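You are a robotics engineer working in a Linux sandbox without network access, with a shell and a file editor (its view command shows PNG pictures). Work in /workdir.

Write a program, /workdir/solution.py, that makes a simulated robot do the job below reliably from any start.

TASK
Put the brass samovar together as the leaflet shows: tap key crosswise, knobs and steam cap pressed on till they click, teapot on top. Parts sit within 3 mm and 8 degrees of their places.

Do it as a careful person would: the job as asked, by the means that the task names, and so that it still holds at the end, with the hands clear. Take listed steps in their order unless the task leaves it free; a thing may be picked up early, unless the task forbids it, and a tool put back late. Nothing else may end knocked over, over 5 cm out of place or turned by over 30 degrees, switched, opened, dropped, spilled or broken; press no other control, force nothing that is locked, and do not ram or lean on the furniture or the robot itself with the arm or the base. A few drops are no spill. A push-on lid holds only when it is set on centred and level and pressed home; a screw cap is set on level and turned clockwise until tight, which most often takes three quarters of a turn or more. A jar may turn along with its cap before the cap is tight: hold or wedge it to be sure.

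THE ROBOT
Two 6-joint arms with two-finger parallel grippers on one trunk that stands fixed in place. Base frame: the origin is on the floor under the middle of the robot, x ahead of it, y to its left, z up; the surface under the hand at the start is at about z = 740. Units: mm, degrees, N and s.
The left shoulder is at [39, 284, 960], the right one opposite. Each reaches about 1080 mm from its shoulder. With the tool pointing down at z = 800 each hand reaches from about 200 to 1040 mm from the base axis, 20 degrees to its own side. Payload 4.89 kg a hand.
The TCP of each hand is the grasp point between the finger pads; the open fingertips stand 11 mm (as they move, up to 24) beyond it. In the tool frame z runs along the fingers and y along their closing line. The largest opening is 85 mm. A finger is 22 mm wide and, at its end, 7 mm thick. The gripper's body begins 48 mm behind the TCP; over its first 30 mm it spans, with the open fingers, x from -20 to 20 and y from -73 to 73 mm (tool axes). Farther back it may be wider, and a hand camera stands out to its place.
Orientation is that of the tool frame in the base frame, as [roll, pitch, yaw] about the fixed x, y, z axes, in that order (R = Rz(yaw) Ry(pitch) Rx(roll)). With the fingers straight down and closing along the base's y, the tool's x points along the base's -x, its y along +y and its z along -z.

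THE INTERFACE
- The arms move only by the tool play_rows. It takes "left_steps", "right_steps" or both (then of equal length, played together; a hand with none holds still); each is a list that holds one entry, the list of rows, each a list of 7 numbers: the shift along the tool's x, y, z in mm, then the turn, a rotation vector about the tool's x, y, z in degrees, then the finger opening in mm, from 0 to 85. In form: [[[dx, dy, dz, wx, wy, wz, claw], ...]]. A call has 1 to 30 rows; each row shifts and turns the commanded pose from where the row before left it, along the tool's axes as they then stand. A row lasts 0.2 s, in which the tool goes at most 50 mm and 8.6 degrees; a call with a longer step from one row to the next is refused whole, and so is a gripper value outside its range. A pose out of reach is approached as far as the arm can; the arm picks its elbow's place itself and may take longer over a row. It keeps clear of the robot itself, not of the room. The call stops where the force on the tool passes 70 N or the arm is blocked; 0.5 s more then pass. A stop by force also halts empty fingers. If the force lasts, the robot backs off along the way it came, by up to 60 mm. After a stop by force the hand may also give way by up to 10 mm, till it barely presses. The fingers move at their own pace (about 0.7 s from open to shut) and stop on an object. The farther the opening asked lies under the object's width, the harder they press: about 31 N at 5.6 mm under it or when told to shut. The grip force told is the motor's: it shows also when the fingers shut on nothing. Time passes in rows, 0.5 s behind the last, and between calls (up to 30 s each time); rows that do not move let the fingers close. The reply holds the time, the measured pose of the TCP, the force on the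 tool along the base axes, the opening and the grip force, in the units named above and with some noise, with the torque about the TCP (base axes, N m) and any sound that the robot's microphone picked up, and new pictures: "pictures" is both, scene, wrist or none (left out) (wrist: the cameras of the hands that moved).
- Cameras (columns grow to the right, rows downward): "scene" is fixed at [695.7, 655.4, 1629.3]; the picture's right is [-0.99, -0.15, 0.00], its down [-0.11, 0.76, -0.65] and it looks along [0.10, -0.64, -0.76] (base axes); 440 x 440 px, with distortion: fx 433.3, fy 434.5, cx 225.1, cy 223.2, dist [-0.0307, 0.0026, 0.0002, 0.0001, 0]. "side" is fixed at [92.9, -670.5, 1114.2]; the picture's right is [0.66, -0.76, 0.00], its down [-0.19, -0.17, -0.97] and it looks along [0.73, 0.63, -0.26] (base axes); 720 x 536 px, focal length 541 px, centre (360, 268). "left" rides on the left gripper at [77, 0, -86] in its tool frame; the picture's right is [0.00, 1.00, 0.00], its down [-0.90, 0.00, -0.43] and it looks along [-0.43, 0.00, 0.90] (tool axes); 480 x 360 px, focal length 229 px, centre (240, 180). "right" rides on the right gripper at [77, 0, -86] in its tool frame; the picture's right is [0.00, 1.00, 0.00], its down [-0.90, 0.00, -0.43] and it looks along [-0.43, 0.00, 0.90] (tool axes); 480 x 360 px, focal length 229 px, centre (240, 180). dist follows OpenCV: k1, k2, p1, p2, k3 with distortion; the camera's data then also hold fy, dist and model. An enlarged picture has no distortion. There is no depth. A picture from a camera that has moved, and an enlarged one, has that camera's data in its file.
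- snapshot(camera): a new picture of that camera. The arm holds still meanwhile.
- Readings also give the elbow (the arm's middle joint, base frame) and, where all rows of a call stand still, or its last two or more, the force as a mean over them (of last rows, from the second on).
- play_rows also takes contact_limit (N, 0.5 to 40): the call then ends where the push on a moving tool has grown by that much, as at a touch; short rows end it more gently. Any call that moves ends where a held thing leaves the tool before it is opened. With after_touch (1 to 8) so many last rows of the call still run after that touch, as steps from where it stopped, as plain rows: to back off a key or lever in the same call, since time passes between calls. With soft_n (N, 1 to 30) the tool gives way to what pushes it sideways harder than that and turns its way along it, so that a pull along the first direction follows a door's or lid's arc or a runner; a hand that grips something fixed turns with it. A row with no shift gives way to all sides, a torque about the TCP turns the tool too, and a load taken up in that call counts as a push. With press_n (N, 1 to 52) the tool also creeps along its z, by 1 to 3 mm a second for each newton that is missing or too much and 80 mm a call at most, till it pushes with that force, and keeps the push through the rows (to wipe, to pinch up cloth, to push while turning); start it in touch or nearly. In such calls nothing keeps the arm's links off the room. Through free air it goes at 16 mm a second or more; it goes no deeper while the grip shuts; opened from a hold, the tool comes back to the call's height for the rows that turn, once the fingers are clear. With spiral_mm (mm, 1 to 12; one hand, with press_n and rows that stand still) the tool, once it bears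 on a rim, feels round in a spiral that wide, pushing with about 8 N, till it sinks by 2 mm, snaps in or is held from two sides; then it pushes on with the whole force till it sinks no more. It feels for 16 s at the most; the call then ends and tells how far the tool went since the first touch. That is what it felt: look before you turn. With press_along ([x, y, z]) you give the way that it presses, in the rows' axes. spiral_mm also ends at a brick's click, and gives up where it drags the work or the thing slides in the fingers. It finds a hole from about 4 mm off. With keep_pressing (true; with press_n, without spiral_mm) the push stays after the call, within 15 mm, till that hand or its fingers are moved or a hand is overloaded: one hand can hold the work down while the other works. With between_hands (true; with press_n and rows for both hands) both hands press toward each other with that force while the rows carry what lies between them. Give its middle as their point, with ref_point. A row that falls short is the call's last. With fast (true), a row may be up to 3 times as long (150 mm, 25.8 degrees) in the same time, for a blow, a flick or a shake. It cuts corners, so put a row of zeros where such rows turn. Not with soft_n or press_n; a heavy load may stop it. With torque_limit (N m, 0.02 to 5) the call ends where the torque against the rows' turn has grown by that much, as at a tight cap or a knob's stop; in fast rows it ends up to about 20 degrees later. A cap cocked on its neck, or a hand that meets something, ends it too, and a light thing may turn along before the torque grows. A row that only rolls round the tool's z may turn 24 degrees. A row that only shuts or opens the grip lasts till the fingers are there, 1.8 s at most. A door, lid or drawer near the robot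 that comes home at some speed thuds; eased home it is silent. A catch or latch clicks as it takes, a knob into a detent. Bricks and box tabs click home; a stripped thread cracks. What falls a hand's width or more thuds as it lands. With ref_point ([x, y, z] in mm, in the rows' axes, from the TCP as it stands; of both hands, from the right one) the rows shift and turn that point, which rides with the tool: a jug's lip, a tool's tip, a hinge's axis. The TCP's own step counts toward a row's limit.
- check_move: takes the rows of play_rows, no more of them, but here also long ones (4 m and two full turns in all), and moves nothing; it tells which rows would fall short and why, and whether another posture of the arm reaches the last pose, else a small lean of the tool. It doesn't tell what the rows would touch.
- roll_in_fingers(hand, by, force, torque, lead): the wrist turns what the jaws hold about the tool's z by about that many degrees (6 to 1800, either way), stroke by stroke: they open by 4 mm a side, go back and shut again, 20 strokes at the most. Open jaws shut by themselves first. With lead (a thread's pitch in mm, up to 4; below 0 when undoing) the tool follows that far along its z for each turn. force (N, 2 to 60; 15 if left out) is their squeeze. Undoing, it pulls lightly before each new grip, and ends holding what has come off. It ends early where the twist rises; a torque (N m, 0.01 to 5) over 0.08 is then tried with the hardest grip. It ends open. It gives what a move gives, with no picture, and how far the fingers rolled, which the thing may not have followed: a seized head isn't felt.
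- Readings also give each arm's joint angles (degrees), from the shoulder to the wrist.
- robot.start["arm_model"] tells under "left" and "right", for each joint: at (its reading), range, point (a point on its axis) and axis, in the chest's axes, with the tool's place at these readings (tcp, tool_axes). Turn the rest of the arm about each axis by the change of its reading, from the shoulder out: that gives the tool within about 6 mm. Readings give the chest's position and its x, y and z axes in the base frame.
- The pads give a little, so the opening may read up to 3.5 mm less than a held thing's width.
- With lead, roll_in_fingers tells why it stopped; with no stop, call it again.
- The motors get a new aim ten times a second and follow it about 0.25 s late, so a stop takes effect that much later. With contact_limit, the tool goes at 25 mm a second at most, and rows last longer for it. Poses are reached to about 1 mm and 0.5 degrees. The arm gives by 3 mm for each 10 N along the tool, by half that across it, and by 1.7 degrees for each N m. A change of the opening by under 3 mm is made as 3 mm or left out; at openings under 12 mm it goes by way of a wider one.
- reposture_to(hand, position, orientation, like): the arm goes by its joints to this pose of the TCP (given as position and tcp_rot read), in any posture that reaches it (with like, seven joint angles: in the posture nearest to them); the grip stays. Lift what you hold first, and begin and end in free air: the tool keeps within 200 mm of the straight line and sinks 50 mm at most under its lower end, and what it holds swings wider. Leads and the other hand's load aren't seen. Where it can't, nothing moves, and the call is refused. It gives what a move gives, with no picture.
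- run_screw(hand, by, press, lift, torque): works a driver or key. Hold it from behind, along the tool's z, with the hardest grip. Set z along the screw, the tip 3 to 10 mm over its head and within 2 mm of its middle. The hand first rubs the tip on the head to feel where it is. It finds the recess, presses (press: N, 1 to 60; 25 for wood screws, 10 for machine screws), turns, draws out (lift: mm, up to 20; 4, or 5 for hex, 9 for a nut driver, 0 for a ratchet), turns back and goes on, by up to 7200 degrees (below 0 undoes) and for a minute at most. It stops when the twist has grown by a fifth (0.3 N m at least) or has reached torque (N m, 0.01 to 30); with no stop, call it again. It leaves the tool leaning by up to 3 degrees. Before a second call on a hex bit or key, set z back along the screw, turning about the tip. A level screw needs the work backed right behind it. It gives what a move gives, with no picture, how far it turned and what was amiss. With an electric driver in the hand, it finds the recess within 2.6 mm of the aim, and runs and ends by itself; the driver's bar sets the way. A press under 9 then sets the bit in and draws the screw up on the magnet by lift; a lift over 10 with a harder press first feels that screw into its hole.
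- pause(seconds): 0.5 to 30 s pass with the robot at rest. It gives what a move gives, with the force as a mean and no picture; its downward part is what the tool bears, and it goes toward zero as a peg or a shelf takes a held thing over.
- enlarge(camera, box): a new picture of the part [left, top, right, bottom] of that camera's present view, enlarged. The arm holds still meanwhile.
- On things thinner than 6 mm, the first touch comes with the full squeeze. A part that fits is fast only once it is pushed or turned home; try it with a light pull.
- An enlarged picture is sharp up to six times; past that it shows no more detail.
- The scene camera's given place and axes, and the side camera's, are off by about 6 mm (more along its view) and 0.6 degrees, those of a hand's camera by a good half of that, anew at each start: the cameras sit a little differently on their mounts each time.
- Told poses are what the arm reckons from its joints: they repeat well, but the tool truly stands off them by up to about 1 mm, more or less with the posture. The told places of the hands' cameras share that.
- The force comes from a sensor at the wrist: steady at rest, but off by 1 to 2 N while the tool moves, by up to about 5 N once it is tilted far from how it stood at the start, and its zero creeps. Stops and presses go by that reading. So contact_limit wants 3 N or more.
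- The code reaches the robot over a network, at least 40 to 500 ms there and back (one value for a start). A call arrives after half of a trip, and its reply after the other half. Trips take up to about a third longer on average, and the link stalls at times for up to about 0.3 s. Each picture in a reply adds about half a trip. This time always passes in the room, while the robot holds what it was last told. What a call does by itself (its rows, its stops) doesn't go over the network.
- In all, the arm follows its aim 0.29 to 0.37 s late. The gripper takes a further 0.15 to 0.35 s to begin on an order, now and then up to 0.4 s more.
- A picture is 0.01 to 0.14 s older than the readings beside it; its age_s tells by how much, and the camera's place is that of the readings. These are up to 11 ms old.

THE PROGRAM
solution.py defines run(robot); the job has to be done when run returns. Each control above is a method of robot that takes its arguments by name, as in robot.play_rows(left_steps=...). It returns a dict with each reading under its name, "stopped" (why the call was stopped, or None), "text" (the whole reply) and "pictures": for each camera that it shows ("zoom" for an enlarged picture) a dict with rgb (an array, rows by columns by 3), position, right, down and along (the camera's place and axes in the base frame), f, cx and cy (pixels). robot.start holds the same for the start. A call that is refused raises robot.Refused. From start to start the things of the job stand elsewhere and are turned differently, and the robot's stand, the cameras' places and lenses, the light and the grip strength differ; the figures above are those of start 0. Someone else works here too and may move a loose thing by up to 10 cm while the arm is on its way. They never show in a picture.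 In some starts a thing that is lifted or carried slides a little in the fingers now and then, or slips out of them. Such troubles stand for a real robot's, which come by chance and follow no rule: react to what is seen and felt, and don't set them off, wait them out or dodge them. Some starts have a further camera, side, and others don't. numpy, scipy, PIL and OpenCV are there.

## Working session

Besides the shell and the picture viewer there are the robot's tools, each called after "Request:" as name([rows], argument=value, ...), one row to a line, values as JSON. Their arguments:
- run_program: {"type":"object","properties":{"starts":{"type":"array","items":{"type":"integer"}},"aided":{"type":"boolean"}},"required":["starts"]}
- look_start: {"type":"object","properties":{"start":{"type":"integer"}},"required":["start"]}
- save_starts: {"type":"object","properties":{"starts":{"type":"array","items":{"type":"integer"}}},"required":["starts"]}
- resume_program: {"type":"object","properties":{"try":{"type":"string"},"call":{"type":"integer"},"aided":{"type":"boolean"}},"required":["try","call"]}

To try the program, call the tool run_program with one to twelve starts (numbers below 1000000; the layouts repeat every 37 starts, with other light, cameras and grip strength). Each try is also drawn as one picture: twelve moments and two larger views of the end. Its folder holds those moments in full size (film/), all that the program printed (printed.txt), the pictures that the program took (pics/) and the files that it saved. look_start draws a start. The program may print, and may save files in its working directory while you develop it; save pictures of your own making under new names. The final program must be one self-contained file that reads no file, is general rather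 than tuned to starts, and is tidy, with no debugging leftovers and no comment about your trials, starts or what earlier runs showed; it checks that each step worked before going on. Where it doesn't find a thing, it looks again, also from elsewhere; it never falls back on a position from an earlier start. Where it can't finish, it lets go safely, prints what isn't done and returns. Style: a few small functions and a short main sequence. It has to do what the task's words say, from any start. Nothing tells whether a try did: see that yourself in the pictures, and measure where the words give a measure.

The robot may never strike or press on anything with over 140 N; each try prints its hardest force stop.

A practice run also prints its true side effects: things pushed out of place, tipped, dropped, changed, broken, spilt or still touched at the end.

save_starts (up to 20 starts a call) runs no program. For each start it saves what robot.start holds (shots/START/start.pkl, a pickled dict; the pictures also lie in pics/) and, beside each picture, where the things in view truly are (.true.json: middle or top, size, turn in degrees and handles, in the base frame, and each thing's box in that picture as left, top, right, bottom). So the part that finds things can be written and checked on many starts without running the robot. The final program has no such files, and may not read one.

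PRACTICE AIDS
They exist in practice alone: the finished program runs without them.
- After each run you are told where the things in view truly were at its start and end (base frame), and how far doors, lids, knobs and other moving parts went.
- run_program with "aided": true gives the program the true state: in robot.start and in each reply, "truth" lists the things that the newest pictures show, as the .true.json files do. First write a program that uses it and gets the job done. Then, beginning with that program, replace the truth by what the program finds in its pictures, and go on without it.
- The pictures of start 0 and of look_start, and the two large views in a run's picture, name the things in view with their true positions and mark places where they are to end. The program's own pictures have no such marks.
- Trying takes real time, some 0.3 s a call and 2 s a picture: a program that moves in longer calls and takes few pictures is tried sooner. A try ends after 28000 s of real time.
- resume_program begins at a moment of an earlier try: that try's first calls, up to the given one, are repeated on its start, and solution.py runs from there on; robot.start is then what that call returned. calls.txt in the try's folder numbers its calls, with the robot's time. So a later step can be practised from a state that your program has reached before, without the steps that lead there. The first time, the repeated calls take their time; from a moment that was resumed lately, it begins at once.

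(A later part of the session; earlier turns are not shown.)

```bash
cd /workdir/dev && cat p4_arm.py p5_plan.py
```

```text
# ---------------------------------------------------------------- arms

HOVER = 55
DOWN = np.diag([-1.0, 1, -1, 1])
SIGN = {"left": 1, "right": -1}


def aimed(azimuth, tilt, roll=0.0):
    """The tool pointing down, then tilted toward azimuth; with tilt > 0 its camera is underneath."""
    return turn(azimuth * Z) @ turn(-tilt * Y) @ turn(roll * Z) @ DOWN


def posture(side, poses):
    """For an array of tool poses: the joints, the degrees to spare, and balls that cover the arm."""
    mirror = np.diag([1.0, SIGN[side], 1, 1])
    poses = mirror @ poses @ mirror
    shoulder = np.array([60, 420, 960])
    wrist = poses[..., :3, 3] - 242 * poses[..., :3, 2] - shoulder
    span = np.maximum(norm(wrist[..., :2], axis=-1), 135)
    pan = np.arctan2(wrist[..., 1], wrist[..., 0]) + np.arcsin(134 / span)
    ahead, aside = ring(1, 0, pan), ring(1, 0, pan + np.pi / 2)
    pitch = np.arctan2(-np.sum(ahead * poses[..., :3, 2], -1), -poses[..., 2, 2])
    sideways = [np.sum(aside * poses[..., :3, k], -1) for k in range(3)]
    out, up = np.sqrt(span ** 2 - 134 ** 2) - 100 * np.cos(pitch), wrist[..., 2] + 100 * np.sin(pitch)
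    elbow = np.arccos(np.clip((out ** 2 + up ** 2 - 425 ** 2 - 392 ** 2) / (2 * 425 * 392), -1, 1))
    lift = np.arctan2(out, up) - np.arctan2(392 * np.sin(elbow), 425 + 392 * np.cos(elbow))
    joints = np.degrees(np.stack([-pan, lift, elbow, lift + elbow - pitch, np.arccos(-sideways[2].clip(-1, 1)),
                                  np.arctan2(-sideways[0], sideways[1])], -1))
    spare = np.minimum(joints - (-70, -60, 6, -40, 15, -173), (80, 105, 150, 260, 163, 173) - joints).min(-1)
    at_elbow = 425 * (ahead * np.sin(lift)[..., None] + Z * np.cos(lift)[..., None])
    at_wrist = ahead * out[..., None] + Z * up[..., None]
    balls = [at_elbow + share * (at_wrist - at_elbow) for share in np.linspace(0, 1, 6)]
    balls += [at_wrist - 65 * aside, at_wrist - 134 * aside, wrist]
    return joints, spare, (np.stack(balls, -2) + shoulder) * (1, SIGN[side], 1)


def between(start, end, shares, wind):
    """Poses on the straight way from start to end; wind adds a whole turn about the vertical."""
    delta = end @ inv(start)
    quaternion = Rotation.from_matrix(delta[:3, :3]).as_quat(canonical=True)
    twist = np.degrees(2 * np.arctan2(quaternion[2], quaternion[3])) + wind
    lean = turn_of(turn(-twist * Z) @ delta)
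    poses = np.array([turn(share * twist * Z) @ turn(share * lean) @ start for share in shares])
    poses[:, :3, 3] = start[:3, 3] + np.outer(shares, (end - start)[:3, 3])
    return poses


def paced(way, pace):
    """One pose for each row along a way of poses, with a gentle start and stop."""
    places, turns = np.array(way)[:, :3, 3], Rotation.from_matrix(np.array(way)[:, :3, :3])
    effort = np.maximum(norm(np.diff(places, axis=0), axis=1) / pace, np.degrees((turns[1:] * turns[:-1].inv()).magnitude()) / 7)
    effort = np.append(0, np.cumsum(effort + 1e-6))
    speeds = np.ones(int(effort[-1] + 1.8))
    speeds[[0, -1]] = 0.6
    ticks = np.minimum(np.cumsum(speeds) / speeds.sum(), 1) * effort[-1]
    rows = np.array([shift(*(np.interp(tick, effort, axis) for axis in places.T)) for tick in ticks])
    rows[:, :3, :3] = Slerp(effort, turns)(ticks).as_matrix()
    return rows


class Arm:
    """One arm: what it reads, where it is told to be, and its camera."""

    def __init__(self, robot, side):
        self.robot, self.side, self.snapped = robot, side, False
        self.read(robot.start)
        self.aim, self.opening = self.pose, 85.0
        told = np.eye(4)
        told[:3] = np.transpose([robot.start["pictures"][side][key] for key in ("right", "down", "along", "position")])
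        self.mount = inv(self.pose) @ told
        self.lens = {key: robot.start["pictures"][side][key] for key in ("f", "cx", "cy")}
        self.green = table_colour(robot.start["pictures"][side]["rgb"])
        self.home = shift(480, SIGN[side] * 450, 1120) @ DOWN

    @property
    def away(self):
        return norm(self.aim - self.home) > 5

    def read(self, reply):
        reading = {key[len(self.side) + 1:]: value for key, value in reply.items() if key.startswith(self.side)}
        self.pose = shift(*reading["position"])
        self.pose[:3, :3] = Rotation.from_euler("xyz", reading["tcp_rot"], degrees=True).as_matrix()
        self.force = np.array(reading.get("mean force", reading["ft_force"]))
        self.gap, self.text = reading["finger_gap"], reply["text"]
        self.snapped |= any(sound in reply["text"] for sound in ("snap", "click"))

    def play(self, poses, **options):
        """Go through the poses, one row each. Returns why the arm stopped early, or None."""
        for first in range(0, len(poses), 30):
            rows = []
            for pose in poses[first:first + 30]:
                step, self.aim = inv(self.aim) @ pose, pose
                rows.append([*step[:3, 3].tolist(), *turn_of(step).tolist(), float(self.opening)])
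            reply = self.robot.play_rows(**{self.side + "_steps": [rows]}, **options)
            self.read(reply)
            if stopped := reply["stopped"]:
                self.aim = self.pose
                if "left the tool" in stopped:
                    raise Trouble(f"the part slipped out of the {self.side} hand")
                return stopped
        return None

    def follow(self, path):
        """Go along a path through free air and come to rest at its end."""
        stopped = self.play([*path, path[-1], path[-1]])
        error = inv(self.aim) @ self.pose
        if norm(error[:3, 3]) > 2 or norm(turn_of(error)) > 1.2:
            self.aim = self.pose
        if stopped:
            raise Trouble(f"the {self.side} arm {stopped}")

    def straight(self, pose):
        self.follow(paced([self.aim, pose], 25))

    def lower(self, pose, slow):
        """Go down to the pose, slowly over the last stretch. Returns whether a touch ended it."""
        pose = pose @ inv(self.pose) @ self.aim
        near = shift(z=min(slow, self.aim[2, 3] - pose[2, 3])) @ pose
        return self.play([*paced([self.aim, near], 5), *paced([near, pose], 1.6), pose, pose], contact_limit=4) is not None

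    def feel_down(self, rest, floor):
        """Push lightly down to the floor height, giving way sideways. rest is the force read in free air."""
        self.play([self.aim] * 3)
        for _ in range(30):
            push = self.force - rest
            if push[2] > 9 or self.pose[2, 3] < floor:
                break
            self.play([shift(*0.12 * push[:2], -1.5) @ self.aim] * 4)
        self.ease(rest)

    def press(self, rest, floor):
        """Push straight down, harder and harder, until something snaps, pushes sideways or gives way to the floor height."""
        start = self.pose
        for _ in range(25):
            push = self.force - rest
            if self.snapped or push[2] > 50 or norm(push[:2]) > 5 or self.pose[2, 3] < floor:
                break
            self.play([shift(*0.6 * (start - self.pose)[:2, 3], -2.2) @ self.aim] * 3)
        self.ease(rest)

    def ease(self, rest):
        """Take back most of a push."""
        if (self.force - rest)[2] > 3:
            self.play([shift(z=-0.8 * (self.aim - self.pose)[2, 3]) @ self.aim] * 3)

    def grip(self, opening):
        self.opening = opening
        self.play([self.aim] * 3)

    def let_go(self, opening):
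        self.grip(opening)
        self.straight(shift(z=HOVER) @ self.aim)

    def snapshot(self):
        return View(self.robot.snapshot(camera=self.side)["pictures"][self.side], self.pose, self.mount, self.gap)

    def zoom(self, points, margin):
        """An enlarged picture that shows the points with a margin (mm) round them."""
        local = apply(inv(self.pose @ self.mount), points)
        centre = np.array([self.lens["cx"], self.lens["cy"]])
        pixels = centre + self.lens["f"] * local[:, :2] / np.maximum(local[:, 2:], 30)
        need = np.ptp(pixels, axis=0) / 2 + self.lens["f"] * margin / max(local[:, 2].mean(), 30)
        half = centre * np.clip((need / centre).max(), 1 / 6, 1)
        middle = np.clip((pixels.min(0) + pixels.max(0)) / 2, half, 2 * centre - half)
        box = np.rint([*middle - half, *middle + half]).astype(int).tolist()
        return View(self.robot.enlarge(camera=self.side, box=box)["pictures"]["zoom"], self.pose, self.mount, self.gap)

    def calibrate(self):
        """Find how the camera truly sits on the hand, from a picture of the finger pads."""
        self.grip(50)
        faces = pad_faces(self.gap)
        view = self.zoom(apply(self.pose, skin(faces, 99)), 6)
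        view.hand = [], self.pose
        pose, support = fit(view, faces, self.pose, np.array([3, 3, 3, 0.35, 0.35, 0.35]), view.camera)
        if support < 0.55:
            raise Trouble(f"the {self.side} camera does not show the finger pads clearly")
        self.mount = inv(pose) @ view.camera


# ---------------------------------------------------------------- the room, grasps and paths

REGRASP = 4
LOW, HIGH = -3000, 100


class Room:
    """What is known of the table: the parts, how far its top goes and where the leaflet leans."""

    def __init__(self):
        self.parts = samovar()
        self.leaflet = np.array([[1500.0, 0, TABLE]])
        self.spots = np.zeros((0, 3))

    def known(self, but=None):
        return [part for part in self.parts if part.pose is not None and part is not but]

    def missing(self):
        return [part for part in self.parts if part.pose is None]

    def sort_knobs(self):
        """The knobs are alike: let the one that lies farther left be the left one."""
        left, right = (part for part in self.known() + self.missing() if "knob" in part.name)
        if right.pose is not None and left.pose[1, 3] < right.pose[1, 3]:
            left.pose, right.pose = right.pose, left.pose

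    def move_samovar(self, base, seen):
        """Take note of where one of the assembled parts was seen; the others go along with it."""
        slide = shift(*(seen - base.pose)[:2, 3])
        for part in self.known(base):
            if part.mounted or part is self.parts[0]:
                part.pose = slide @ part.pose
        base.pose = shift(z=base.pose[2, 3] - seen[2, 3]) @ seen

    def cloud(self, but=None, fine=False):
        return np.vstack([self.leaflet, *(apply(part.pose, part.skin if fine else part.coarse) for part in self.known(but))])

    def chart(self, survey):
        """Map the table from the survey's masks. What covers its far side is taken as a leaning board."""
        grid = np.stack(np.meshgrid(np.arange(480, 1300, 5), np.arange(-800, 801, 5), TABLE), -1)[:, :, 0]
        bare, covered, under = np.zeros((3, *grid.shape[:2]), bool)
        for masks in survey:
            pixels, explained = masks.view.project(grid), masks.explained(self.known())
            for chart, mask in (bare, ~masks.filled), (covered, masks.filled & ~explained), (under, explained):
                chart |= masks.view.contains(pixels) & (sample(np.float32(mask & ~masks.hand), pixels / 2) > 0.9)
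        board = covered & ~bare & (grid[..., 0] > 880) & (bare.sum(1, keepdims=True) > 40)
        board = cv2.morphologyEx(board.astype(np.uint8), cv2.MORPH_OPEN, square(9))
        for contour in cv2.findContours(board, cv2.RETR_EXTERNAL, cv2.CHAIN_APPROX_SIMPLE)[0]:
            cv2.fillConvexPoly(board, cv2.convexHull(contour), 1)
        heights = 11.0 * np.cumsum(board, 1)
        self.leaflet = np.vstack([self.leaflet, (grid + heights[..., None] * Z)[(board > 0) & (heights < 290)]])
        top = cv2.morphologyEx(np.uint8(bare | under), cv2.MORPH_CLOSE, square(5))
        self.spots = grid[::4, ::4][cv2.distanceTransform(top, cv2.DIST_L2, 3)[::4, ::4] > 14]

    def free_spots(self, part):
        """Places where the part can be put down: its own, and some in easy reach."""
        radius = norm(part.box.half if part.lies else part.box.half[:2])
        room = cKDTree(self.cloud(part)[:, :2]).query(self.spots[:, :2])[0] - radius
        room = np.minimum(room, norm(self.spots[:, :2] - self.parts[0].pose[:2, 3], axis=1) - 140 - radius)
        wishes = [part.middle(part.pose)[:2], *((x, y) for x in (700, 790) for y in (-280, -100, 100, 280))]
        costs = [norm(self.spots[:, :2] - wish, axis=1) - 2 * np.minimum(room, 80) + 1e4 * (room < 12) for wish in wishes]
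        return [self.spots[k] for k in dict.fromkeys(map(np.argmin, costs)) if room[k] > 12]


class Shape:
    """Boxes that ride on the tool."""

    def __init__(self, boxes):
        corners = skin(boxes, 999)
        self.corners = corners[ConvexHull(corners).vertices]
        self.frames = np.float32(inv([box.frame for box in boxes])[:, :3])
        self.halves = np.float32([box.half for box in boxes])[..., None]

    def distance(self, tool, cloud, enough):
        """The least distance from the cloud to the boxes, up to enough."""
        local = inv(tool)[:3, :3] @ cloud.T + inv(tool)[:3, 3:]
        low, high = self.corners.min(0)[:, None] - enough, self.corners.max(0)[:, None] + enough
        near = np.float32(local[:, np.all((local > low) & (local < high), axis=0)])
        over = np.maximum(np.abs(self.frames[..., :3] @ near + self.frames[..., 3:]) - self.halves, 0)
        return np.sqrt(np.sum(over ** 2, 1).min(initial=enough ** 2))

    def clearance(self, tool, cloud, enough):
        """The least distance from the cloud, up to enough, on the way down to the tool's pose."""
        height, least = 0, enough
        while height < HOVER + 4 and least > 2:
            distance = self.distance(shift(z=height) @ tool, cloud, enough + 12)
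            least = min(least, distance)
            height += distance - least + 4
        return least

    def headroom(self, tools, balls):
        """For an array of tool poses: how far the boxes and the arm's balls stay above the table."""
        boxes = (tools[..., 2, :3] @ self.corners.T).min(-1) + tools[..., 2, 3]
        return np.minimum(boxes, (balls[..., 2] - 65 + np.maximum(460 - balls[..., 0], 0) * 3).min(-1)) - TABLE


def loaded(part, held, gap):
    """The hand's shape with a part in it, slab by slab."""
    slabs = np.array_split(part.skin[np.argsort(part.skin[:, 2])], 8)
    return Shape(gripper(gap) + [Block(slab.min(0), slab.max(0), held) for slab in slabs])


BENDS = [np.zeros(3), *(ring(size, 0, angle) for size in (70, 140, 230) for angle in np.radians([180, 120, 240, 60, 300, 0]))]


def routes(side, start, target, shape, cloud, rise):
    """Paths from start to target that the arm can follow without touching anything.

    They arch upward by rise; with a large negative one they keep as low as they can."""
    def room(tool):
        balls = posture(side, tool)[2]
        return min(shape.distance(tool, cloud, 30), cdist(balls, cloud[::5]).min() - 65, shape.headroom(tool, balls))

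    def wanted(tool, margin, taper):
        """The room to keep: the margin, or less near a tight end."""
        return min(margin, *(spare + taper * norm((tool - end)[:2] * (100, 100, 100, 1)) for end, spare in ends))

    def free_height(tool, margin, taper):
        while (lack := wanted(tool, margin, taper) - room(tool)) > 0 and tool[2, 3] < TABLE + 500:
            tool = shift(z=lack + 4) @ tool
        return tool[2, 3]

    ends, shares = [(tool, room(tool) - 2) for tool in (start, target)], np.linspace(0, 1, 25)
    for (margin, taper, arch), wind in itertools.product([(20, 9, rise), (10, 0.25, min(rise, 0))], (0, 360, -360)):
        for bend in BENDS:
            way = between(start, target, shares, wind)
            way[:, :3, 3] += np.outer(4 * shares * (1 - shares), bend + arch * Z)
            way[:, 2, 3] = np.maximum(way[:, 2, 3], TABLE)
            if np.abs(np.diff(posture(side, way)[0][:, 5])).max() > 180:
                continue
            heights = [free_height(tool, margin, taper) for tool in way]
            way[:, 2, 3] = (heights - 1.5 * np.maximum(cdist(way[:, :2, 3], way[:, :2, 3]) - 20, 0)).max(1)
            path = np.vstack([paced(leg, 35 if rise > 0 else 22) for leg in ([start, way[0]], way, [way[-1], target])])
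            joints, spare, _ = posture(side, np.array([start, *path]))
            if spare[1:].min() > min(spare[0] - 1, 0) and np.abs(np.diff(joints, axis=0)).max() < 30 \
                    and all(room(tool) > wanted(tool, margin / 2, 0.1) for tool in path):
                yield path


class Grasps:
    """The tool's poses, in the part's frame, in which it can hold the part.

    The first index tells the way of holding; the second runs over the part's equal turns."""
    TOUCHES = (12, 0), (8, 0), (5, 0), (3.5, 0), (6, 5), (6, -5), (3.5, 3.5), (3.5, -3.5), (3.5, 7), (3.5, -7), (2.8, 8), (2.8, -8)

    def __init__(self, part):
        self.part = part
        self.shapes = [Shape(gripper(hold.width + 4)[:8] + gripper(opening_for(hold.width))) for hold in part.holds]
        ways, costs, self.holds = [], [], []
        for index, (low, high, width, turns, leans, frame) in enumerate(part.holds):
            heights, tip = {(low + high) / 2, max(high - 2.5, low)}, finger_tip(width)
            aims = [shift(z=z) @ aimed(yaw, lean) for z in heights for lean in leans for yaw in turns]
            tools = np.array([aim @ shift(x, 0, depth - tip) for aim in aims for depth, x in self.TOUCHES])
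            line = inv(tools) @ np.linspace((0, 0, low, 1), (0, 0, high, 1), 12).T
            inside = np.minimum(11 - np.abs(line[:, 0]), tip - line[:, 2])
            ways.append(frame @ tools)
            costs.append(10 / inside.max(1) + 1 / (inside > 1).mean(1) - 1 + 2 * index)
            self.holds += [index] * len(tools)
        self.costs = np.concatenate(costs)
        self.tools = np.array([turn(360 / part.mates * k * Z) for k in range(part.mates)]) @ np.vstack(ways)[:, None]

    @cache
    def fits(self, way):
        return self.shapes[self.holds[way]].distance(self.tools[way, 0], self.part.skin, 2) > 1.6


def opening_for(width):
    return min(max(width + 14, 24), 85)


class Access:
    """The cost, for each hand, of each grasp of a part at one pose. Collisions are checked on demand."""

    def __init__(self, grasps, pose, cloud, margin=9):
        self.grasps, self.pose, self.cloud, self.margin, self.checked = grasps, pose, cloud, margin, set()
        upward = pose[2, :3] @ grasps.tools[..., :3, :3]
        ways, mates = np.nonzero((np.abs(upward[..., 1]) < 0.4) & (upward[..., 2] < 0.1))
        tools = pose @ grasps.tools[ways, mates]
        self.costs = np.full((2, *upward.shape[:2]), np.inf, np.float32)
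        for costs, side in zip(self.costs, SIGN):
            _, spare, balls = posture(side, tools)
            spare = np.minimum(spare, posture(side, shift(z=HOVER + 5) @ tools)[1])
            height = np.choose(np.take(grasps.holds, ways), [shape.headroom(tools, balls) for shape in grasps.shapes])
            strain = 20 / (np.maximum(spare, 0) + 3) + 3 / np.maximum(height, 1)
            strain += 15 * np.abs(tools[:, 2, 1]) + 4 * (1 + tools[:, 2, 2])
            costs[ways, mates] = np.where((spare > 2) & (height > 1.5), strain, np.inf)

    @cached_property
    def near(self):
        return self.cloud[norm(self.cloud - self.grasps.part.middle(self.pose), axis=1) < 330]

    def shun(self, tool, extra, hands=slice(None)):
        """Make the grasps dearer that turn the tool much like this one."""
        alike = np.einsum("ij,wmij->wm", (inv(self.pose) @ tool)[:3, :3], self.grasps.tools[..., :3, :3]) > 2.9
        self.costs[hands][..., alike] += extra

    def tool(self, hand, way):
        """The tool's pose for the cheapest turn of this grasp, or None if its check has made it dearer."""
        mate = self.costs[hand, way].argmin()
        tool, extra = self.pose @ self.grasps.tools[way, mate], np.zeros(2)
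        if (way, mate) not in self.checked:
            self.checked.add((way, mate))
            room = self.grasps.shapes[self.grasps.holds[way]].clearance(tool, self.near, self.margin)
            extra[:] = [0.6 * (self.margin - room) if room > 2.4 and cdist(posture(side, tool)[2], self.cloud[::25]).min() > 75
                        else np.inf for side in SIGN]
            self.costs[:, way, mate] += extra
        return tool if extra[hand] < 0.2 else None


Move = namedtuple("Move", "cost hand way pick put end")


def shared_grasp(start, end):
    """The cheapest move with one grasp that suits both poses."""
    while np.isfinite((costs := start.grasps.costs + start.costs.min(-1) + end.costs.min(-1)).min()):
        hand, way = np.unravel_index(costs.argmin(), costs.shape)
        if not start.grasps.fits(way):
            start.grasps.costs[way] = np.inf
        elif (put := end.tool(hand, way)) is not None and (pick := start.tool(hand, way)) is not None:
            return Move(costs.min(), hand, way, pick, put, end)
    return Move(np.inf, *[None] * 5)


def cheapest_chain(stops, ends, legs):
    """The cheapest series of stops from the first to one of the ends, as far as is known, and its cost."""
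    costs = np.array([stop.costs.min(-1) + (stop.grasps.costs + REGRASP) / 2 for stop in stops]).reshape(len(stops), -1)
    done = np.array([stop in ends for stop in stops])
    to_go, chains = np.where(done, 0, np.inf), [[stop] for stop in stops]
    for _ in range(legs):
        arrive = costs + to_go[:, None]
        total = costs + arrive.min(0)
        following = arrive.argmin(0)[total.argmin(1)]
        chains = [[stop] + ([] if end else chains[k]) for stop, end, k in zip(stops, done, following)]
        to_go = np.where(done, 0, total.min(1))
    return chains[0], to_go[0]


def first_move(stops, ends, legs, cloud):
    """The first move of the cheapest chain that can be carried out, or None."""
    part, holds, up = stops[0].grasps.part, stops[0].grasps.holds, shift(z=HOVER)
    while np.isfinite((found := cheapest_chain(stops, ends, legs))[1]):
        moves = [shared_grasp(*pair) for pair in itertools.pairwise(found[0])]
        if sum(move.cost + REGRASP for move in moves) < found[1] + 0.5:
            _, hand, way, pick, put, end = moves[0]
            shape = loaded(part, inv(put) @ end.pose, part.holds[holds[way]].width)
            if next(routes(list(SIGN)[hand], up @ pick, up @ put, shape, cloud, LOW), None) is not None:
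                return moves[0]
            end.shun(put, np.inf, hand)
    return None


def plan(room, part, seat):
    """The part's next move toward the seat; without a seat, to anywhere clear of the samovar.

    Returns the hand, the grasp, its width, and the part's pose after the move."""
    grasps, cloud = Grasps(part), room.cloud(part, fine=True)
    start = Access(grasps, part.pose, cloud)
    for tool in part.misses:
        start.shun(tool, 4)
    ends = [] if seat is None else [Access(grasps, seat, cloud, 3.5)]
    move = ends and first_move([start, *ends], ends, 1, room.cloud(part))
    if not move or move.cost > 12:
        def rests(attitudes, spots):
            return [Access(grasps, shift(*spot[:2]) @ pose, cloud) for spot in spots
                    for attitude in attitudes for pose in part.resting(*attitude, 30)]
        spots = room.free_spots(part)
        usual = rests([(0, 0), *part.lies], spots)
        others = rests(part.falls, spots[:3]) if part.pose[2, 2] < -0.5 else []
        move = first_move([start, *ends, *usual, *others], ends or usual, 3, room.cloud(part))
    if not move:
        raise Trouble(f"no hand can bring the {part.name} to its place")
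    grasp = inv(move.end.pose) @ move.put
    part.pose = move.pick @ inv(grasp)
    return list(SIGN)[move.hand], grasp, part.holds[grasps.holds[move.way]].width, move.end.pose


def hemmed_in(room, part, urn):
    """Whether the part will be hard to get at once the urn is in its place."""
    if norm((part.middle(part.pose) - urn.place[:3, 3])[:2]) > 260:
        return False
    crowded = Access(Grasps(part), part.pose, np.vstack([room.cloud(part, fine=True), apply(urn.place, urn.skin)]))
    free = Access(crowded.grasps, part.pose, room.cloud(part, fine=True))
    return shared_grasp(crowded, crowded).cost > shared_grasp(free, free).cost + 2.5


def fingertip_pose(room, part):
    """A hand, and its pose relative to the part's top, that sets the lowest edge of the shut fingertips on that top."""
    top, shape, cloud = shift(*part.top), Shape(gripper(0)), room.cloud(part, fine=True)
    for azimuth, side in itertools.product((0, -20, 20, -40, 40), sorted(SIGN, key=lambda side: -SIGN[side] * part.top[1])):
        touch = aimed(azimuth, 20) @ shift(-11, 0, -finger_tip(0))
        spare = posture(side, np.array([top @ touch, shift(z=HOVER) @ top @ touch]))[1]
        if spare.min() > 10 and shape.clearance(top @ touch, cloud, 6) > 4:
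            return side, touch
    raise Trouble(f"no fingertip can get at the {part.name}")
```

```bash
cd /workdir/dev && cat p6_job.py dbg.py show.sh ev.sh build.sh ed.py
```

```text
# ---------------------------------------------------------------- the job

UP = shift(z=HOVER)

# Where the left hand looks from (x, y, z, azimuth, tilt); the right hand mirrors it.
SURVEY = [(650, 340, 1110, 0, 15), (650, 90, 1110, 0, 15)]
LOOKOUTS = [(860, 240, 1060, 0, 15), (800, 330, 1060, -55, 10), (760, 60, 1060, 55, 10), (650, 240, 1000, 0, 0)]

# How far a pose may be off, along and about x, y and z.
IN_SEAT = np.array([1, 1, 0.5, 0, 0, 1])
IN_HAND = np.array([1, 0.5, 1, 1, 2, 0.7])


class Fitter:
    """Both arms and what they know of the room."""

    def __init__(self, robot):
        self.room = Room()
        self.arms = {side: Arm(robot, side) for side in SIGN}

    def go(self, arm, target, load=None):
        """Move the arm through free air, by way of its home if need be. A load is carried low over bare table."""
        shape = load or Shape(gripper(arm.gap) + gripper(arm.opening))

        def risk(path):
            off_table = np.maximum(cdist(path[:, :2, 3], self.room.spots[:, :2]).min(1) - 15, 0)
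            return np.sum(shape.headroom(path, posture(arm.side, path)[2]) + 4 * off_table)

        def best(start, end):
            found = routes(arm.side, start, end, shape, self.room.cloud(), LOW if load else HIGH)
            return min(itertools.islice(found, 13), key=risk, default=None) if load else next(found, None)

        for stops in [arm.aim, target], [arm.aim, arm.home, target]:
            paths = [best(*pair) for pair in itertools.pairwise(stops)]
            if all(path is not None for path in paths):
                return arm.follow(np.vstack(paths))
        raise Trouble(f"the {arm.side} arm finds no free path")

    def travel(self, arm, target):
        """Send the other arm home, then move this one."""
        for other in self.arms.values():
            if other is not arm and other.away:
                self.go(other, other.home)
        self.go(arm, target)

    def scan(self, arm):
        """Take a picture and look closely at whatever in it could be a missing part."""
        room, masks, tried = self.room, Masks(arm.snapshot(), arm.green), []
        while room.missing() and len(tried) < 14 and (blob := masks.blob(room.known(), tried)):
            tried.append(blob)
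            close = Masks(arm.zoom([blob[0]], 2 * blob[1] + 20), arm.green)
            if found := identify(close, blob[0], room.missing(), room.known(), fallen=len(room.spots) > 0):
                part, pose = found
                with suppress(Trouble):
                    part.pose = pose if part.mates > 1 else self.examine(arm, part, pose, strict=True)
        return masks

    def scans(self):
        """Scan from place after place, beginning with the arm that is at work."""
        arms = sorted(self.arms.values(), key=lambda arm: not arm.away)
        for stations, arm in itertools.product((SURVEY, LOOKOUTS), arms):
            for x, y, z, azimuth, tilt in stations:
                arm.opening = 85
                self.travel(arm, shift(x, SIGN[arm.side] * y, z) @ aimed(SIGN[arm.side] * azimuth, tilt))
                yield self.scan(arm)

    def search(self, *parts):
        """Look until these parts are found."""
        scans = self.scans()
        while lost := [part.name for part in parts if part.pose is None]:
            if next(scans, None) is None:
                raise Trouble(f"the {lost[0]} is nowhere to be seen")

    def prepare(self):
        """Calibrate both cameras, find the parts and map the table."""
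        for arm in self.arms.values():
            self.go(arm, arm.home)
            arm.calibrate()
        survey = []
        for masks in self.scans():
            survey.append(masks)
            if len(survey) >= 2 * len(SURVEY) and not self.room.missing():
                break
        self.room.chart(survey)
        self.room.sort_knobs()

    def measure(self, arm, part, pose, spread, frame=None, others=()):
        """The part's pose in an enlarged picture of where it is expected."""
        view = arm.zoom(apply(pose, part.coarse), 8)
        return locate(view, part, pose, spread, frame, [*bodies(self.room.known(part)), *others])

    def examine(self, arm, part, pose, strict=False):
        """Measure a part that rests by itself. If strict, its turn has to be beyond doubt."""
        if part.mates > 1:
            return self.measure(arm, part, pose, *part.leeway(pose))
        view = arm.zoom(np.vstack([apply(pose @ turn(yaw * Z), part.coarse) for yaw in (0, 90, 180, 270)]), 8)
        others = bodies(self.room.known(part))
        pose = locate(view, part, pose, *part.leeway(pose), others)
        turned = true_turn(view, part, pose, others)
        if turned is None and strict:
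            raise Trouble(f"the turn of the {part.name} does not show")
        return pose if turned is None else locate(view, part, turned, *part.leeway(turned), others)

    def pick(self, arm, part, grasp, width):
        """Go to the part, look at it again and shut the fingers on it. Returns its pose in the hand."""
        arm.opening = opening_for(width)
        self.travel(arm, UP @ part.pose @ grasp)
        planned, part.pose = part.pose, None
        part.pose = self.examine(arm, part, planned)
        tool = part.pose @ grasp
        if (np.abs(tool - planned @ grasp)[:3] > (0.1, 0.1, 0.1, 12)).any() \
                or Shape(gripper(arm.gap)).clearance(tool, self.room.cloud(part, fine=True), 3) < 2:
            raise Trouble(f"the {part.name} has moved")
        arm.straight(UP @ tool)
        touched = arm.lower(tool, 4)
        held, part.pose = inv(arm.pose) @ part.pose, None
        if not touched:
            arm.grip(0)
        if touched or abs(arm.gap - width) > 3.5:
            part.misses.append(tool)
            arm.let_go(opening_for(width))
            raise Trouble(f"the fingers missed the {part.name}")
        return held

    def find_seat(self, arm, part, carried):
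        """Measure the base that the carried part is bound for. Returns the part's place on it."""
        try:
            seen = self.measure(arm, part.base, part.base.pose, IN_SEAT, others=[(part.solids, carried)])
        except OutOfSight:
            return part.place
        except Trouble:
            if part.base.base is None:
                part.base.pose = None
            raise
        self.room.move_samovar(part.base, seen)
        return seen @ part.seat

    def put(self, arm, part, held, goal):
        """Carry the held part to the goal on the table, or without a goal to its seat, and set it down."""
        entry, clicks = (part.entry, part.clicks) if goal is None else (0, False)
        above = shift(z=entry + 18)
        self.go(arm, above @ (part.place if goal is None else goal) @ inv(held), loaded(part, held, arm.gap))
        for _ in range(4):
            spread = IN_HAND + np.append(np.zeros(3), 2 * held[:3, 2] ** 2)
            carried = self.measure(arm, part, arm.pose @ held, spread, arm.pose @ shift(z=finger_tip(arm.gap) - 8))
            target = self.find_seat(arm, part, carried) if goal is None else goal
            held = inv(arm.pose) @ carried
            tool = target @ inv(held)
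            arm.straight(shift(z=entry + 7) @ tool)
            rest, level, arm.snapped = arm.force, tool[2, 3] + 1.3 * clicks, False
            touched = arm.lower(shift(z=-8) @ tool, 99)
            if arm.pose[2, 3] > level + 1.5:
                arm.feel_down(rest, level + 0.5)
            if touched and arm.pose[2, 3] < level + 2.5 and arm.gap > 2:
                break
            arm.straight(above @ tool)
        else:
            raise Trouble(f"the {part.name} does not go down into its place")
        if clicks:
            arm.press(rest, level - 4)
        arm.let_go(opening_for(arm.gap))
        part.pose, part.mounted = target, clicks and arm.snapped

    def put_back(self, arm, part, held, origin):
        """After a failed move: if the part is still in the hand, set it down where it was taken from."""
        width = arm.gap
        arm.grip(0)
        with suppress(Trouble):
            if arm.gap > 2:
                self.go(arm, origin, loaded(part, held, arm.gap))
        with suppress(Trouble):
            if arm.gap > 2:
                arm.lower(shift(z=TABLE - arm.aim[2, 3]) @ arm.aim, 0)
        arm.let_go(opening_for(width))

    def press_home(self, part):
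        """Press on the middle of the part's top with the edge of the shut fingertips until it clicks."""
        side, touch = fingertip_pose(self.room, part)
        arm = self.arms[side]
        arm.opening, arm.snapped = 0, False
        self.travel(arm, UP @ shift(*part.top) @ touch)
        for offset in 0, -0.7, 0.7:
            part.pose = self.measure(arm, part, part.pose, IN_SEAT)
            tool = shift(*part.top + offset * X) @ touch
            arm.straight(shift(z=7) @ tool)
            rest = arm.force
            arm.lower(shift(z=-4) @ tool, 99)
            arm.press(rest, arm.pose[2, 3] - 3)
            arm.straight(UP @ tool)
            if arm.snapped:
                part.mounted = True
                return
        raise Trouble(f"the {part.name} does not click")

    def check(self, arm, part):
        """Look whether the part that has just been let go sits in its place, and see to its click."""
        seen = self.examine(arm, part, part.pose)
        error = inv(part.pose) @ seen
        if norm(error[:3, 3]) > 2.5 + part.clicks or norm(turn_of(error)) > 5:
            part.pose = seen
            raise Trouble(f"the {part.name} does not sit right")
        part.pose = shift(z=part.place[2, 3] + 1.3 * part.clicks - seen[2, 3]) @ seen @ turn(swing(Z, seen[2, :3]))
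        if part.clicks:
            self.press_home(part)
        else:
            part.mounted = True

    def move(self, part, seat):
        """Plan and make one move of the part: into the seat or on the way to it, or without a seat aside."""
        side, grasp, width, goal = plan(self.room, part, seat)
        arm = self.arms[side]
        held = self.pick(arm, part, grasp, width)
        origin = shift(z=20 if part.on_table(arm.pose @ held) else HOVER) @ arm.aim
        try:
            arm.straight(origin)
            self.put(arm, part, held, None if goal is seat else goal)
        except Trouble:
            self.put_back(arm, part, held, origin)
            raise
        if goal is seat and not part.mounted:
            self.check(arm, part)

    def set_aside(self, part, urn):
        """Move the part to a free spot if the urn, once in its place, would be in the way of taking it."""
        for _ in range(3):
            with suppress(Trouble):
                self.search(part, urn.base)
                if hemmed_in(self.room, part, urn):
                    self.move(part, None)
                return

    def mount(self, part):
        """Move the part, looking and planning anew after any trouble, until it sits in its place."""
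        why = "it keeps ending up elsewhere"
        for _ in range(10):
            self.search(part, part.base)
            toppled = part.name == "urn" and part.pose[2, 2] < 0.9
            try:
                self.move(part, None if toppled else part.place)
            except Trouble as trouble:
                why = trouble
            if part.mounted:
                return
        raise Trouble(f"gave up on the {part.name}: {why}")

    def withdraw(self):
        for arm in self.arms.values():
            with suppress(Trouble):
                self.go(arm, arm.home)


def run(robot):
    fitter = Fitter(robot)
    _, _, grate, urn, *later = fitter.room.parts
    try:
        fitter.prepare()
        fitter.mount(grate)
        for part in later:
            fitter.set_aside(part, urn)
        for part in urn, *later:
            fitter.mount(part)
    except (Trouble, robot.Refused) as trouble:
        undone = ", ".join(part.name for part in (grate, urn, *later) if not part.mounted)
        print(f"Stopped, because {trouble}. Not in place: {undone}.")
    fitter.withdraw()


# ======== development only
import pickle, traceback, time as _time
np.set_printoptions(precision=1, suppress=True, linewidth=200)
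LOG = []; STATE = dict(t=0, n=0)
def say(*a): print('%5.0f #%d' % (STATE['t'], STATE['n']), *a, file=open('dbg.txt', 'a'))
def overlay(view, solids, pose, others, label):
    im = view.rgb.copy()
    try:
        P = Probes(view, solids, pose, others); o, w = P.match(np.zeros(len(P.pixels)), 1.5)
        for p, k in zip(P.pixels, w): cv2.circle(im, tuple(np.rint(p * 8).astype(int)), 6, (0, 255, 255) if k > .3 else (255, 0, 255), -1, cv2.LINE_AA, 3)
    except Exception: pass
    cv2.putText(im, label, (4, 18), 0, .6, (255, 255, 0), 2)
    cv2.imwrite('f%03d.jpg' % STATE['n'], im[..., ::-1])
def pack(view): return dict(rgb=view.rgb, f=view.f, c=view.centre, tool=view.tool, camera=view.camera, gap=view.gap)
_fit = fit
def fit(view, solids, pose, spread, frame=None, others=()):
    r = _fit(view, solids, pose, spread, frame, others); STATE.setdefault('fits', []).append((view, solids, others, r)); return r
_locate = locate
def locate(view, part, pose, spread, frame, others):
    STATE['fits'] = []; found = None
    try:
        found = _locate(view, part, pose, spread, frame, others); return found
    finally:
        F = shift(*pose[:3, 3]) if frame is None or spread[1] != .5 else frame
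        kind = 'seat ' if spread is IN_SEAT else 'table' if spread[0] == 2.5 else 'hand ' if spread[1] == .5 else 'put  '
        if STATE['fits']:
            got = STATE['fits'][0][3][0] if found is None else found
            d = inv(F) @ got @ inv(pose) @ F
            say('  look', kind, part.name, 'sup', ' '.join('%.2f' % f[3][1] for f in STATE['fits']), 'd', d[:3, 3], turn_of(d), 'at', got[:3, 3], 'FAILED' * (found is None))
            overlay(view, part.solids, got, others, '%d %s %s' % (STATE['n'], kind, part.name))
            LOG.append(dict(kind=kind, n=STATE['n'], name=part.name, view=pack(view), pose=pose, spread=spread, frame=frame, got=got, others=[(NAME[id(s)], p) for s, p in others]))
        else: say('  look', kind, part.name, 'out of sight')
_true_turn = true_turn
def true_turn(view, part, pose, others):
    r = _true_turn(view, part, pose, others); a = None if r is None else round(turn_of(inv(pose) @ r)[2])
    if a != 0: say('  TURN', part.name, a)
    return r
NAME = {}
_samovar = samovar
def samovar():
    r = _samovar(); NAME.update({id(p.solids): p.name for p in r}); return r
_View = View.__init__
def _init(self, picture, tool, mount, gap): _View(self, picture, tool, mount, gap); self.gap = gap
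View.__init__ = _init
_identify = identify
def identify(masks, point, missing, known, fallen):
    STATE['fits'] = []; r = _identify(masks, point, missing, known, fallen)
    say('  blob', point[:2], r and (r[0].name, str(r[0].middle(r[1])), 'tilt %.0f yaw %.0f' % (angle_between(r[1][:3, 2], Z), np.degrees(np.arctan2(r[1][1, 0], r[1][0, 0])))), ' '.join('%.2f' % f[3][1] for f in STATE['fits']))
    overlay(masks.view, r[0].solids if r else [Block((0,0,0),(1,1,1))], r[1] if r else np.eye(4), bodies(known), '%d %s' % (STATE['n'], r and r[0].name))
    LOG.append(dict(kind='blob', n=STATE['n'], view=pack(masks.view), point=point, missing=[p.name for p in missing], others=[(p.name, p.pose) for p in known], got=r and (r[0].name, r[1])))
    return r
def _desc(side, T):
    z = T[:3, 2]; q, sp, _ = posture(side, T)
    return 'az%.0f tilt%.0f q6 %.0f sp%.0f' % (np.degrees(np.arctan2(z[1], z[0])), angle_between(z, -Z), q[5], sp)
_plan = plan
def plan(room, part, seat):
    t = _time.time(); r = _plan(room, part, seat)
    say('PLAN', part.name, r[0], 'w', r[2], 'SEAT' if r[3] is seat else ('rest', r[3][:3, 3], round(r[3][2, 2])), _desc(r[0], part.pose @ r[1]), '->', _desc(r[0], r[3] @ r[1]), '%.1fs' % (_time.time() - t))
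    return r
_play = Arm.play
def play(self, poses, **o):
    try: r = _play(self, poses, **o)
    except Trouble: say('    SLIP at', self.pose[:3, 3], self.text.split('stopped')[-1][:30], [l for l in self.text.split('\n') if 'heard' in l]); raise
    odd = [l for l in self.text.split('\n') if not l.startswith(('left', 'right', 'chest', 't:', 'stopped'))]
    short = r and ('touch' if 'as was asked' in r else 'STOP ' + r)
    if r or o or odd or STATE.get('pressing'): say('    ' + (STATE.get('pressing') or ('lower' if o else 'move')), 'z %.1f' % self.pose[2, 3], 'to go', (poses[-1] - self.pose)[:3, 3], 'F', self.force, 'gap', self.gap, short or '', odd or '')
    return r
Arm.play = play
def _wrap(name):
    inner = getattr(Arm, name)
    def outer(*a, **k):
        STATE['pressing'] = name
        try: return inner(*a, **k)
        finally: STATE['pressing'] = False
    setattr(Arm, name, outer)
_wrap('press'); _wrap('feel_down')
def _loud(name):
    inner = getattr(Fitter, name)
    def outer(*a, **k):
        if name != 'move': say('DO', name)
        try: return inner(*a, **k)
        except Trouble as e: say('TROUBLE in', name, ':', e); raise
    setattr(Fitter, name, outer)
for _n in 'move', 'put_back', 'press_home': _loud(_n)
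_blob = Masks.blob
_scan = Fitter.scan
def scan(self, arm):
    known = [(p.name, p.pose) for p in self.room.known()]; say('SCAN', arm.side, arm.pose[:3, 3], 'missing', len(self.room.missing())); n = STATE['n']; STATE['gap'] = arm.gap
    m = _scan(self, arm); LOG.append(dict(kind='scan', n=n, view=pack(m.view), green=arm.green, others=known)); return m
Fitter.scan = scan
_chart = Room.chart
def chart(self, survey):
    _chart(self, survey); LOG.append(dict(kind='chart', n=STATE['n'], leaflet=self.leaflet, spots=self.spots, others=[(p.name, p.pose) for p in self.known()]))
Room.chart = chart
class Spy:
    def __init__(self, robot): self.robot = robot; self.start = robot.start; self.Refused = robot.Refused
    def __getattr__(self, name):
        def call(**k):
            r = getattr(self.robot, name)(**k); STATE['n'] += 1; STATE['t'] = r.get('t', STATE['t']); return r
        return call
_run = run
def run(robot):
    try: _run(Spy(robot))
    except Exception: say(traceback.format_exc()); print(traceback.format_exc()[-300:])
    say('END'); pickle.dump(LOG, open('log.pkl', 'wb'))
#!/bin/sh
grep -v ' blob \|  press \|  feel_down ' /workdir/runs/$1/dbg.txt | cut -c1-170
#!/bin/sh
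for r in "$@"; do echo "== $r"; grep -E 'PLAN|TROUBLE|STOP|heard|FAILED|DO |SCAN|Error|out of sight' /workdir/runs/$r/dbg.txt | sed 's/; the commanded.*//; s/array(//; s/ q6 *[-0-9]*//g' | cut -c1-150; done
#!/bin/sh
cd /workdir/dev
cat p1_geom.py p1_parts.py p2_fit.py p3_find.py p4_arm.py p5_plan.py p6_job.py "$@" > ../solution.py
python -c "import ast;ast.parse(open('/workdir/solution.py').read())"
def sub(f,a,b):
    s=open(f).read(); assert s.count(a)==1,(f,a,s.count(a)); open(f,'w').write(s.replace(a,b))
def cut(f,a,b,new):
    s=open(f).read(); i=s.index(a); j=s.index(b,i) if b else len(s); open(f,'w').write(s[:i]+new+s[j:])
```

Request:
run_program(starts=[5,6,7,15])

```text
start 5: the program ran to its end; ended at 561 s after 255 calls; force stops 0; side effects: none; picture: runs/022_start5/film.png
truly, at the start (base frame, mm): fire grate middle [734.0, 396.0, 755.0], turned 36.0 degrees; samovar urn middle [917.0, 248.0, 824.0], turned -78.0 degrees; tap key middle [745.0, -21.0, 768.0], turned 56.0 degrees; samovar lid middle [922.0, -354.0, 753.0], turned -161.0 degrees; samovar crown middle [814.0, -170.0, 756.0], turned 172.0 degrees; small teapot middle [748.0, -442.0, 773.0], turned 153.0 degrees; small teapot lid middle [735.0, 260.0, 755.0], turned -166.0 degrees; lid knob middle [697.0, -238.0, 751.0], turned -132.0 degrees; lid knob middle [661.0, -90.0, 751.0], turned 171.0 degrees; steam cap middle [959.0, -152.0, 748.0], turned 100.0 degrees; key block middle [705.0, 180.0, 753.0], turned -90.0 degrees
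truly, at the end (base frame, mm): fire grate middle [869.0, -50.0, 785.0], turned -105.0 degrees; samovar urn middle [842.0, -51.0, 865.0], turned -90.0 degrees; tap key middle [781.0, -52.0, 848.0], turned 90.0 degrees; samovar lid middle [871.0, -51.0, 918.0], turned -89.0 degrees; samovar crown middle [871.0, -51.0, 951.0], turned 162.0 degrees; small teapot middle [872.0, -51.0, 986.0], turned -89.0 degrees; small teapot lid middle [872.0, -51.0, 1027.0], turned 165.0 degrees; lid knob middle [872.0, -99.0, 931.0], turned -129.0 degrees; lid knob middle [870.0, -3.0, 931.0], turned 141.0 degrees; steam cap middle [919.0, -50.0, 928.0], turned 180.0 degrees

start 6: the program ran to its end; ended at 756 s after 323 calls; force stops 0; side effects: none; picture: runs/022_start6/film.png
truly, at the start (base frame, mm): fire grate middle [959.0, 85.0, 755.0], turned -93.0 degrees; samovar urn middle [937.0, 312.0, 824.0], turned -137.0 degrees; tap key middle [657.0, 342.0, 768.0], turned 29.0 degrees; samovar lid middle [767.0, -161.0, 753.0], turned 87.0 degrees; samovar crown middle [673.0, -299.0, 756.0], turned 45.0 degrees; small teapot middle [819.0, -412.0, 773.0], turned 64.0 degrees; small teapot lid middle [722.0, 120.0, 755.0], turned -28.0 degrees; lid knob middle [639.0, -149.0, 751.0], turned 162.0 degrees; lid knob middle [848.0, 110.0, 751.0], turned -104.0 degrees; steam cap middle [713.0, -32.0, 748.0], turned -32.0 degrees; key block middle [655.0, 230.0, 753.0], turned -90.0 degrees; samovar stand middle [820.0, 0.0, 767.0], turned -90.0 degrees
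truly, at the end (base frame, mm): fire grate middle [821.0, 0.0, 785.0], turned -103.0 degrees; samovar urn middle [792.0, -2.0, 865.0], turned -85.0 degrees; tap key middle [731.0, -8.0, 848.0], turned -87.0 degrees; samovar lid middle [820.0, 2.0, 918.0], turned -84.0 degrees; samovar crown middle [820.0, 1.0, 951.0], turned -47.0 degrees; small teapot middle [820.0, 1.0, 986.0], turned -85.0 degrees; small teapot lid middle [821.0, 1.0, 1027.0], turned -89.0 degrees; lid knob middle [825.0, -46.0, 931.0], turned 121.0 degrees; lid knob middle [815.0, 50.0, 931.0], turned 126.0 degrees; steam cap middle [868.0, 7.0, 928.0], turned -30.0 degrees

start 7: the program ran to its end; ended at 595 s after 266 calls; force stops 0; side effects: none; picture: runs/022_start7/film.png
truly, at the start (base frame, mm): fire grate middle [676.0, -41.0, 755.0], turned 172.0 degrees; samovar urn middle [919.0, 334.0, 824.0], turned -34.0 degrees; tap key middle [991.0, 22.0, 768.0], turned 176.0 degrees; samovar lid middle [861.0, -203.0, 753.0], turned -81.0 degrees; samovar crown middle [711.0, -260.0, 756.0], turned -82.0 degrees; small teapot middle [857.0, -352.0, 773.0], turned 21.0 degrees; small teapot lid middle [705.0, 56.0, 755.0], turned -68.0 degrees; lid knob middle [622.0, -158.0, 751.0], turned -24.0 degrees; lid knob middle [705.0, -365.0, 751.0], turned -117.0 degrees; steam cap middle [646.0, 145.0, 748.0], turned 42.0 degrees; key block middle [655.0, 230.0, 753.0], turned -90.0 degrees; samovar stand middle [820.0, 0.0, 767.0], turned -90.0 degrees
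truly, at the end (base frame, mm): fire grate middle [821.0, -1.0, 785.0], turned -28.0 degrees; samovar urn middle [791.0, -1.0, 865.0], turned -89.0 degrees; tap key middle [730.0, -2.0, 848.0], turned -90.0 degrees; samovar lid middle [820.0, -1.0, 918.0], turned -89.0 degrees; samovar crown middle [820.0, -1.0, 951.0], turned 48.0 degrees; small teapot middle [821.0, -1.0, 986.0], turned -89.0 degrees; small teapot lid middle [821.0, 0.0, 1027.0], turned -28.0 degrees; lid knob middle [819.0, 47.0, 931.0], turned 110.0 degrees; lid knob middle [820.0, -49.0, 931.0], turned -130.0 degrees; steam cap middle [868.0, 0.0, 928.0], turned -176.0 degrees

start 15: the program ran to its end; ended at 592 s after 275 calls; force stops 0; side effects: none; picture: runs/022_start15/film.png
truly, at the start (base frame, mm): fire grate middle [712.0, -155.0, 755.0], turned -16.0 degrees; samovar urn middle [1095.0, 129.0, 824.0], turned 177.0 degrees; tap key middle [891.0, 110.0, 768.0], turned 6.0 degrees; samovar lid middle [966.0, -241.0, 753.0], turned 178.0 degrees; samovar crown middle [756.0, -420.0, 756.0], turned -79.0 degrees; small teapot middle [955.0, -430.0, 773.0], turned 108.0 degrees; small teapot lid middle [690.0, 32.0, 755.0], turned 113.0 degrees; lid knob middle [775.0, -48.0, 751.0], turned -129.0 degrees; lid knob middle [721.0, -56.0, 751.0], turned -94.0 degrees; steam cap middle [789.0, -224.0, 748.0], turned -9.0 degrees; key block middle [705.0, 130.0, 753.0], turned -90.0 degrees
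truly, at the end (base frame, mm): fire grate middle [870.0, -100.0, 785.0], turned -56.0 degrees; samovar urn middle [842.0, -100.0, 865.0], turned -90.0 degrees; tap key middle [780.0, -99.0, 848.0], turned 90.0 degrees; samovar lid middle [870.0, -101.0, 918.0], turned -90.0 degrees; samovar crown middle [871.0, -100.0, 951.0], turned 31.0 degrees; small teapot middle [872.0, -100.0, 986.0], turned -90.0 degrees; small teapot lid middle [871.0, -101.0, 1027.0], turned 73.0 degrees; lid knob middle [870.0, -53.0, 931.0], turned 100.0 degrees; lid knob middle [870.0, -149.0, 931.0], turned -122.0 degrees; steam cap middle [918.0, -101.0, 928.0], turned -138.0 degrees
```

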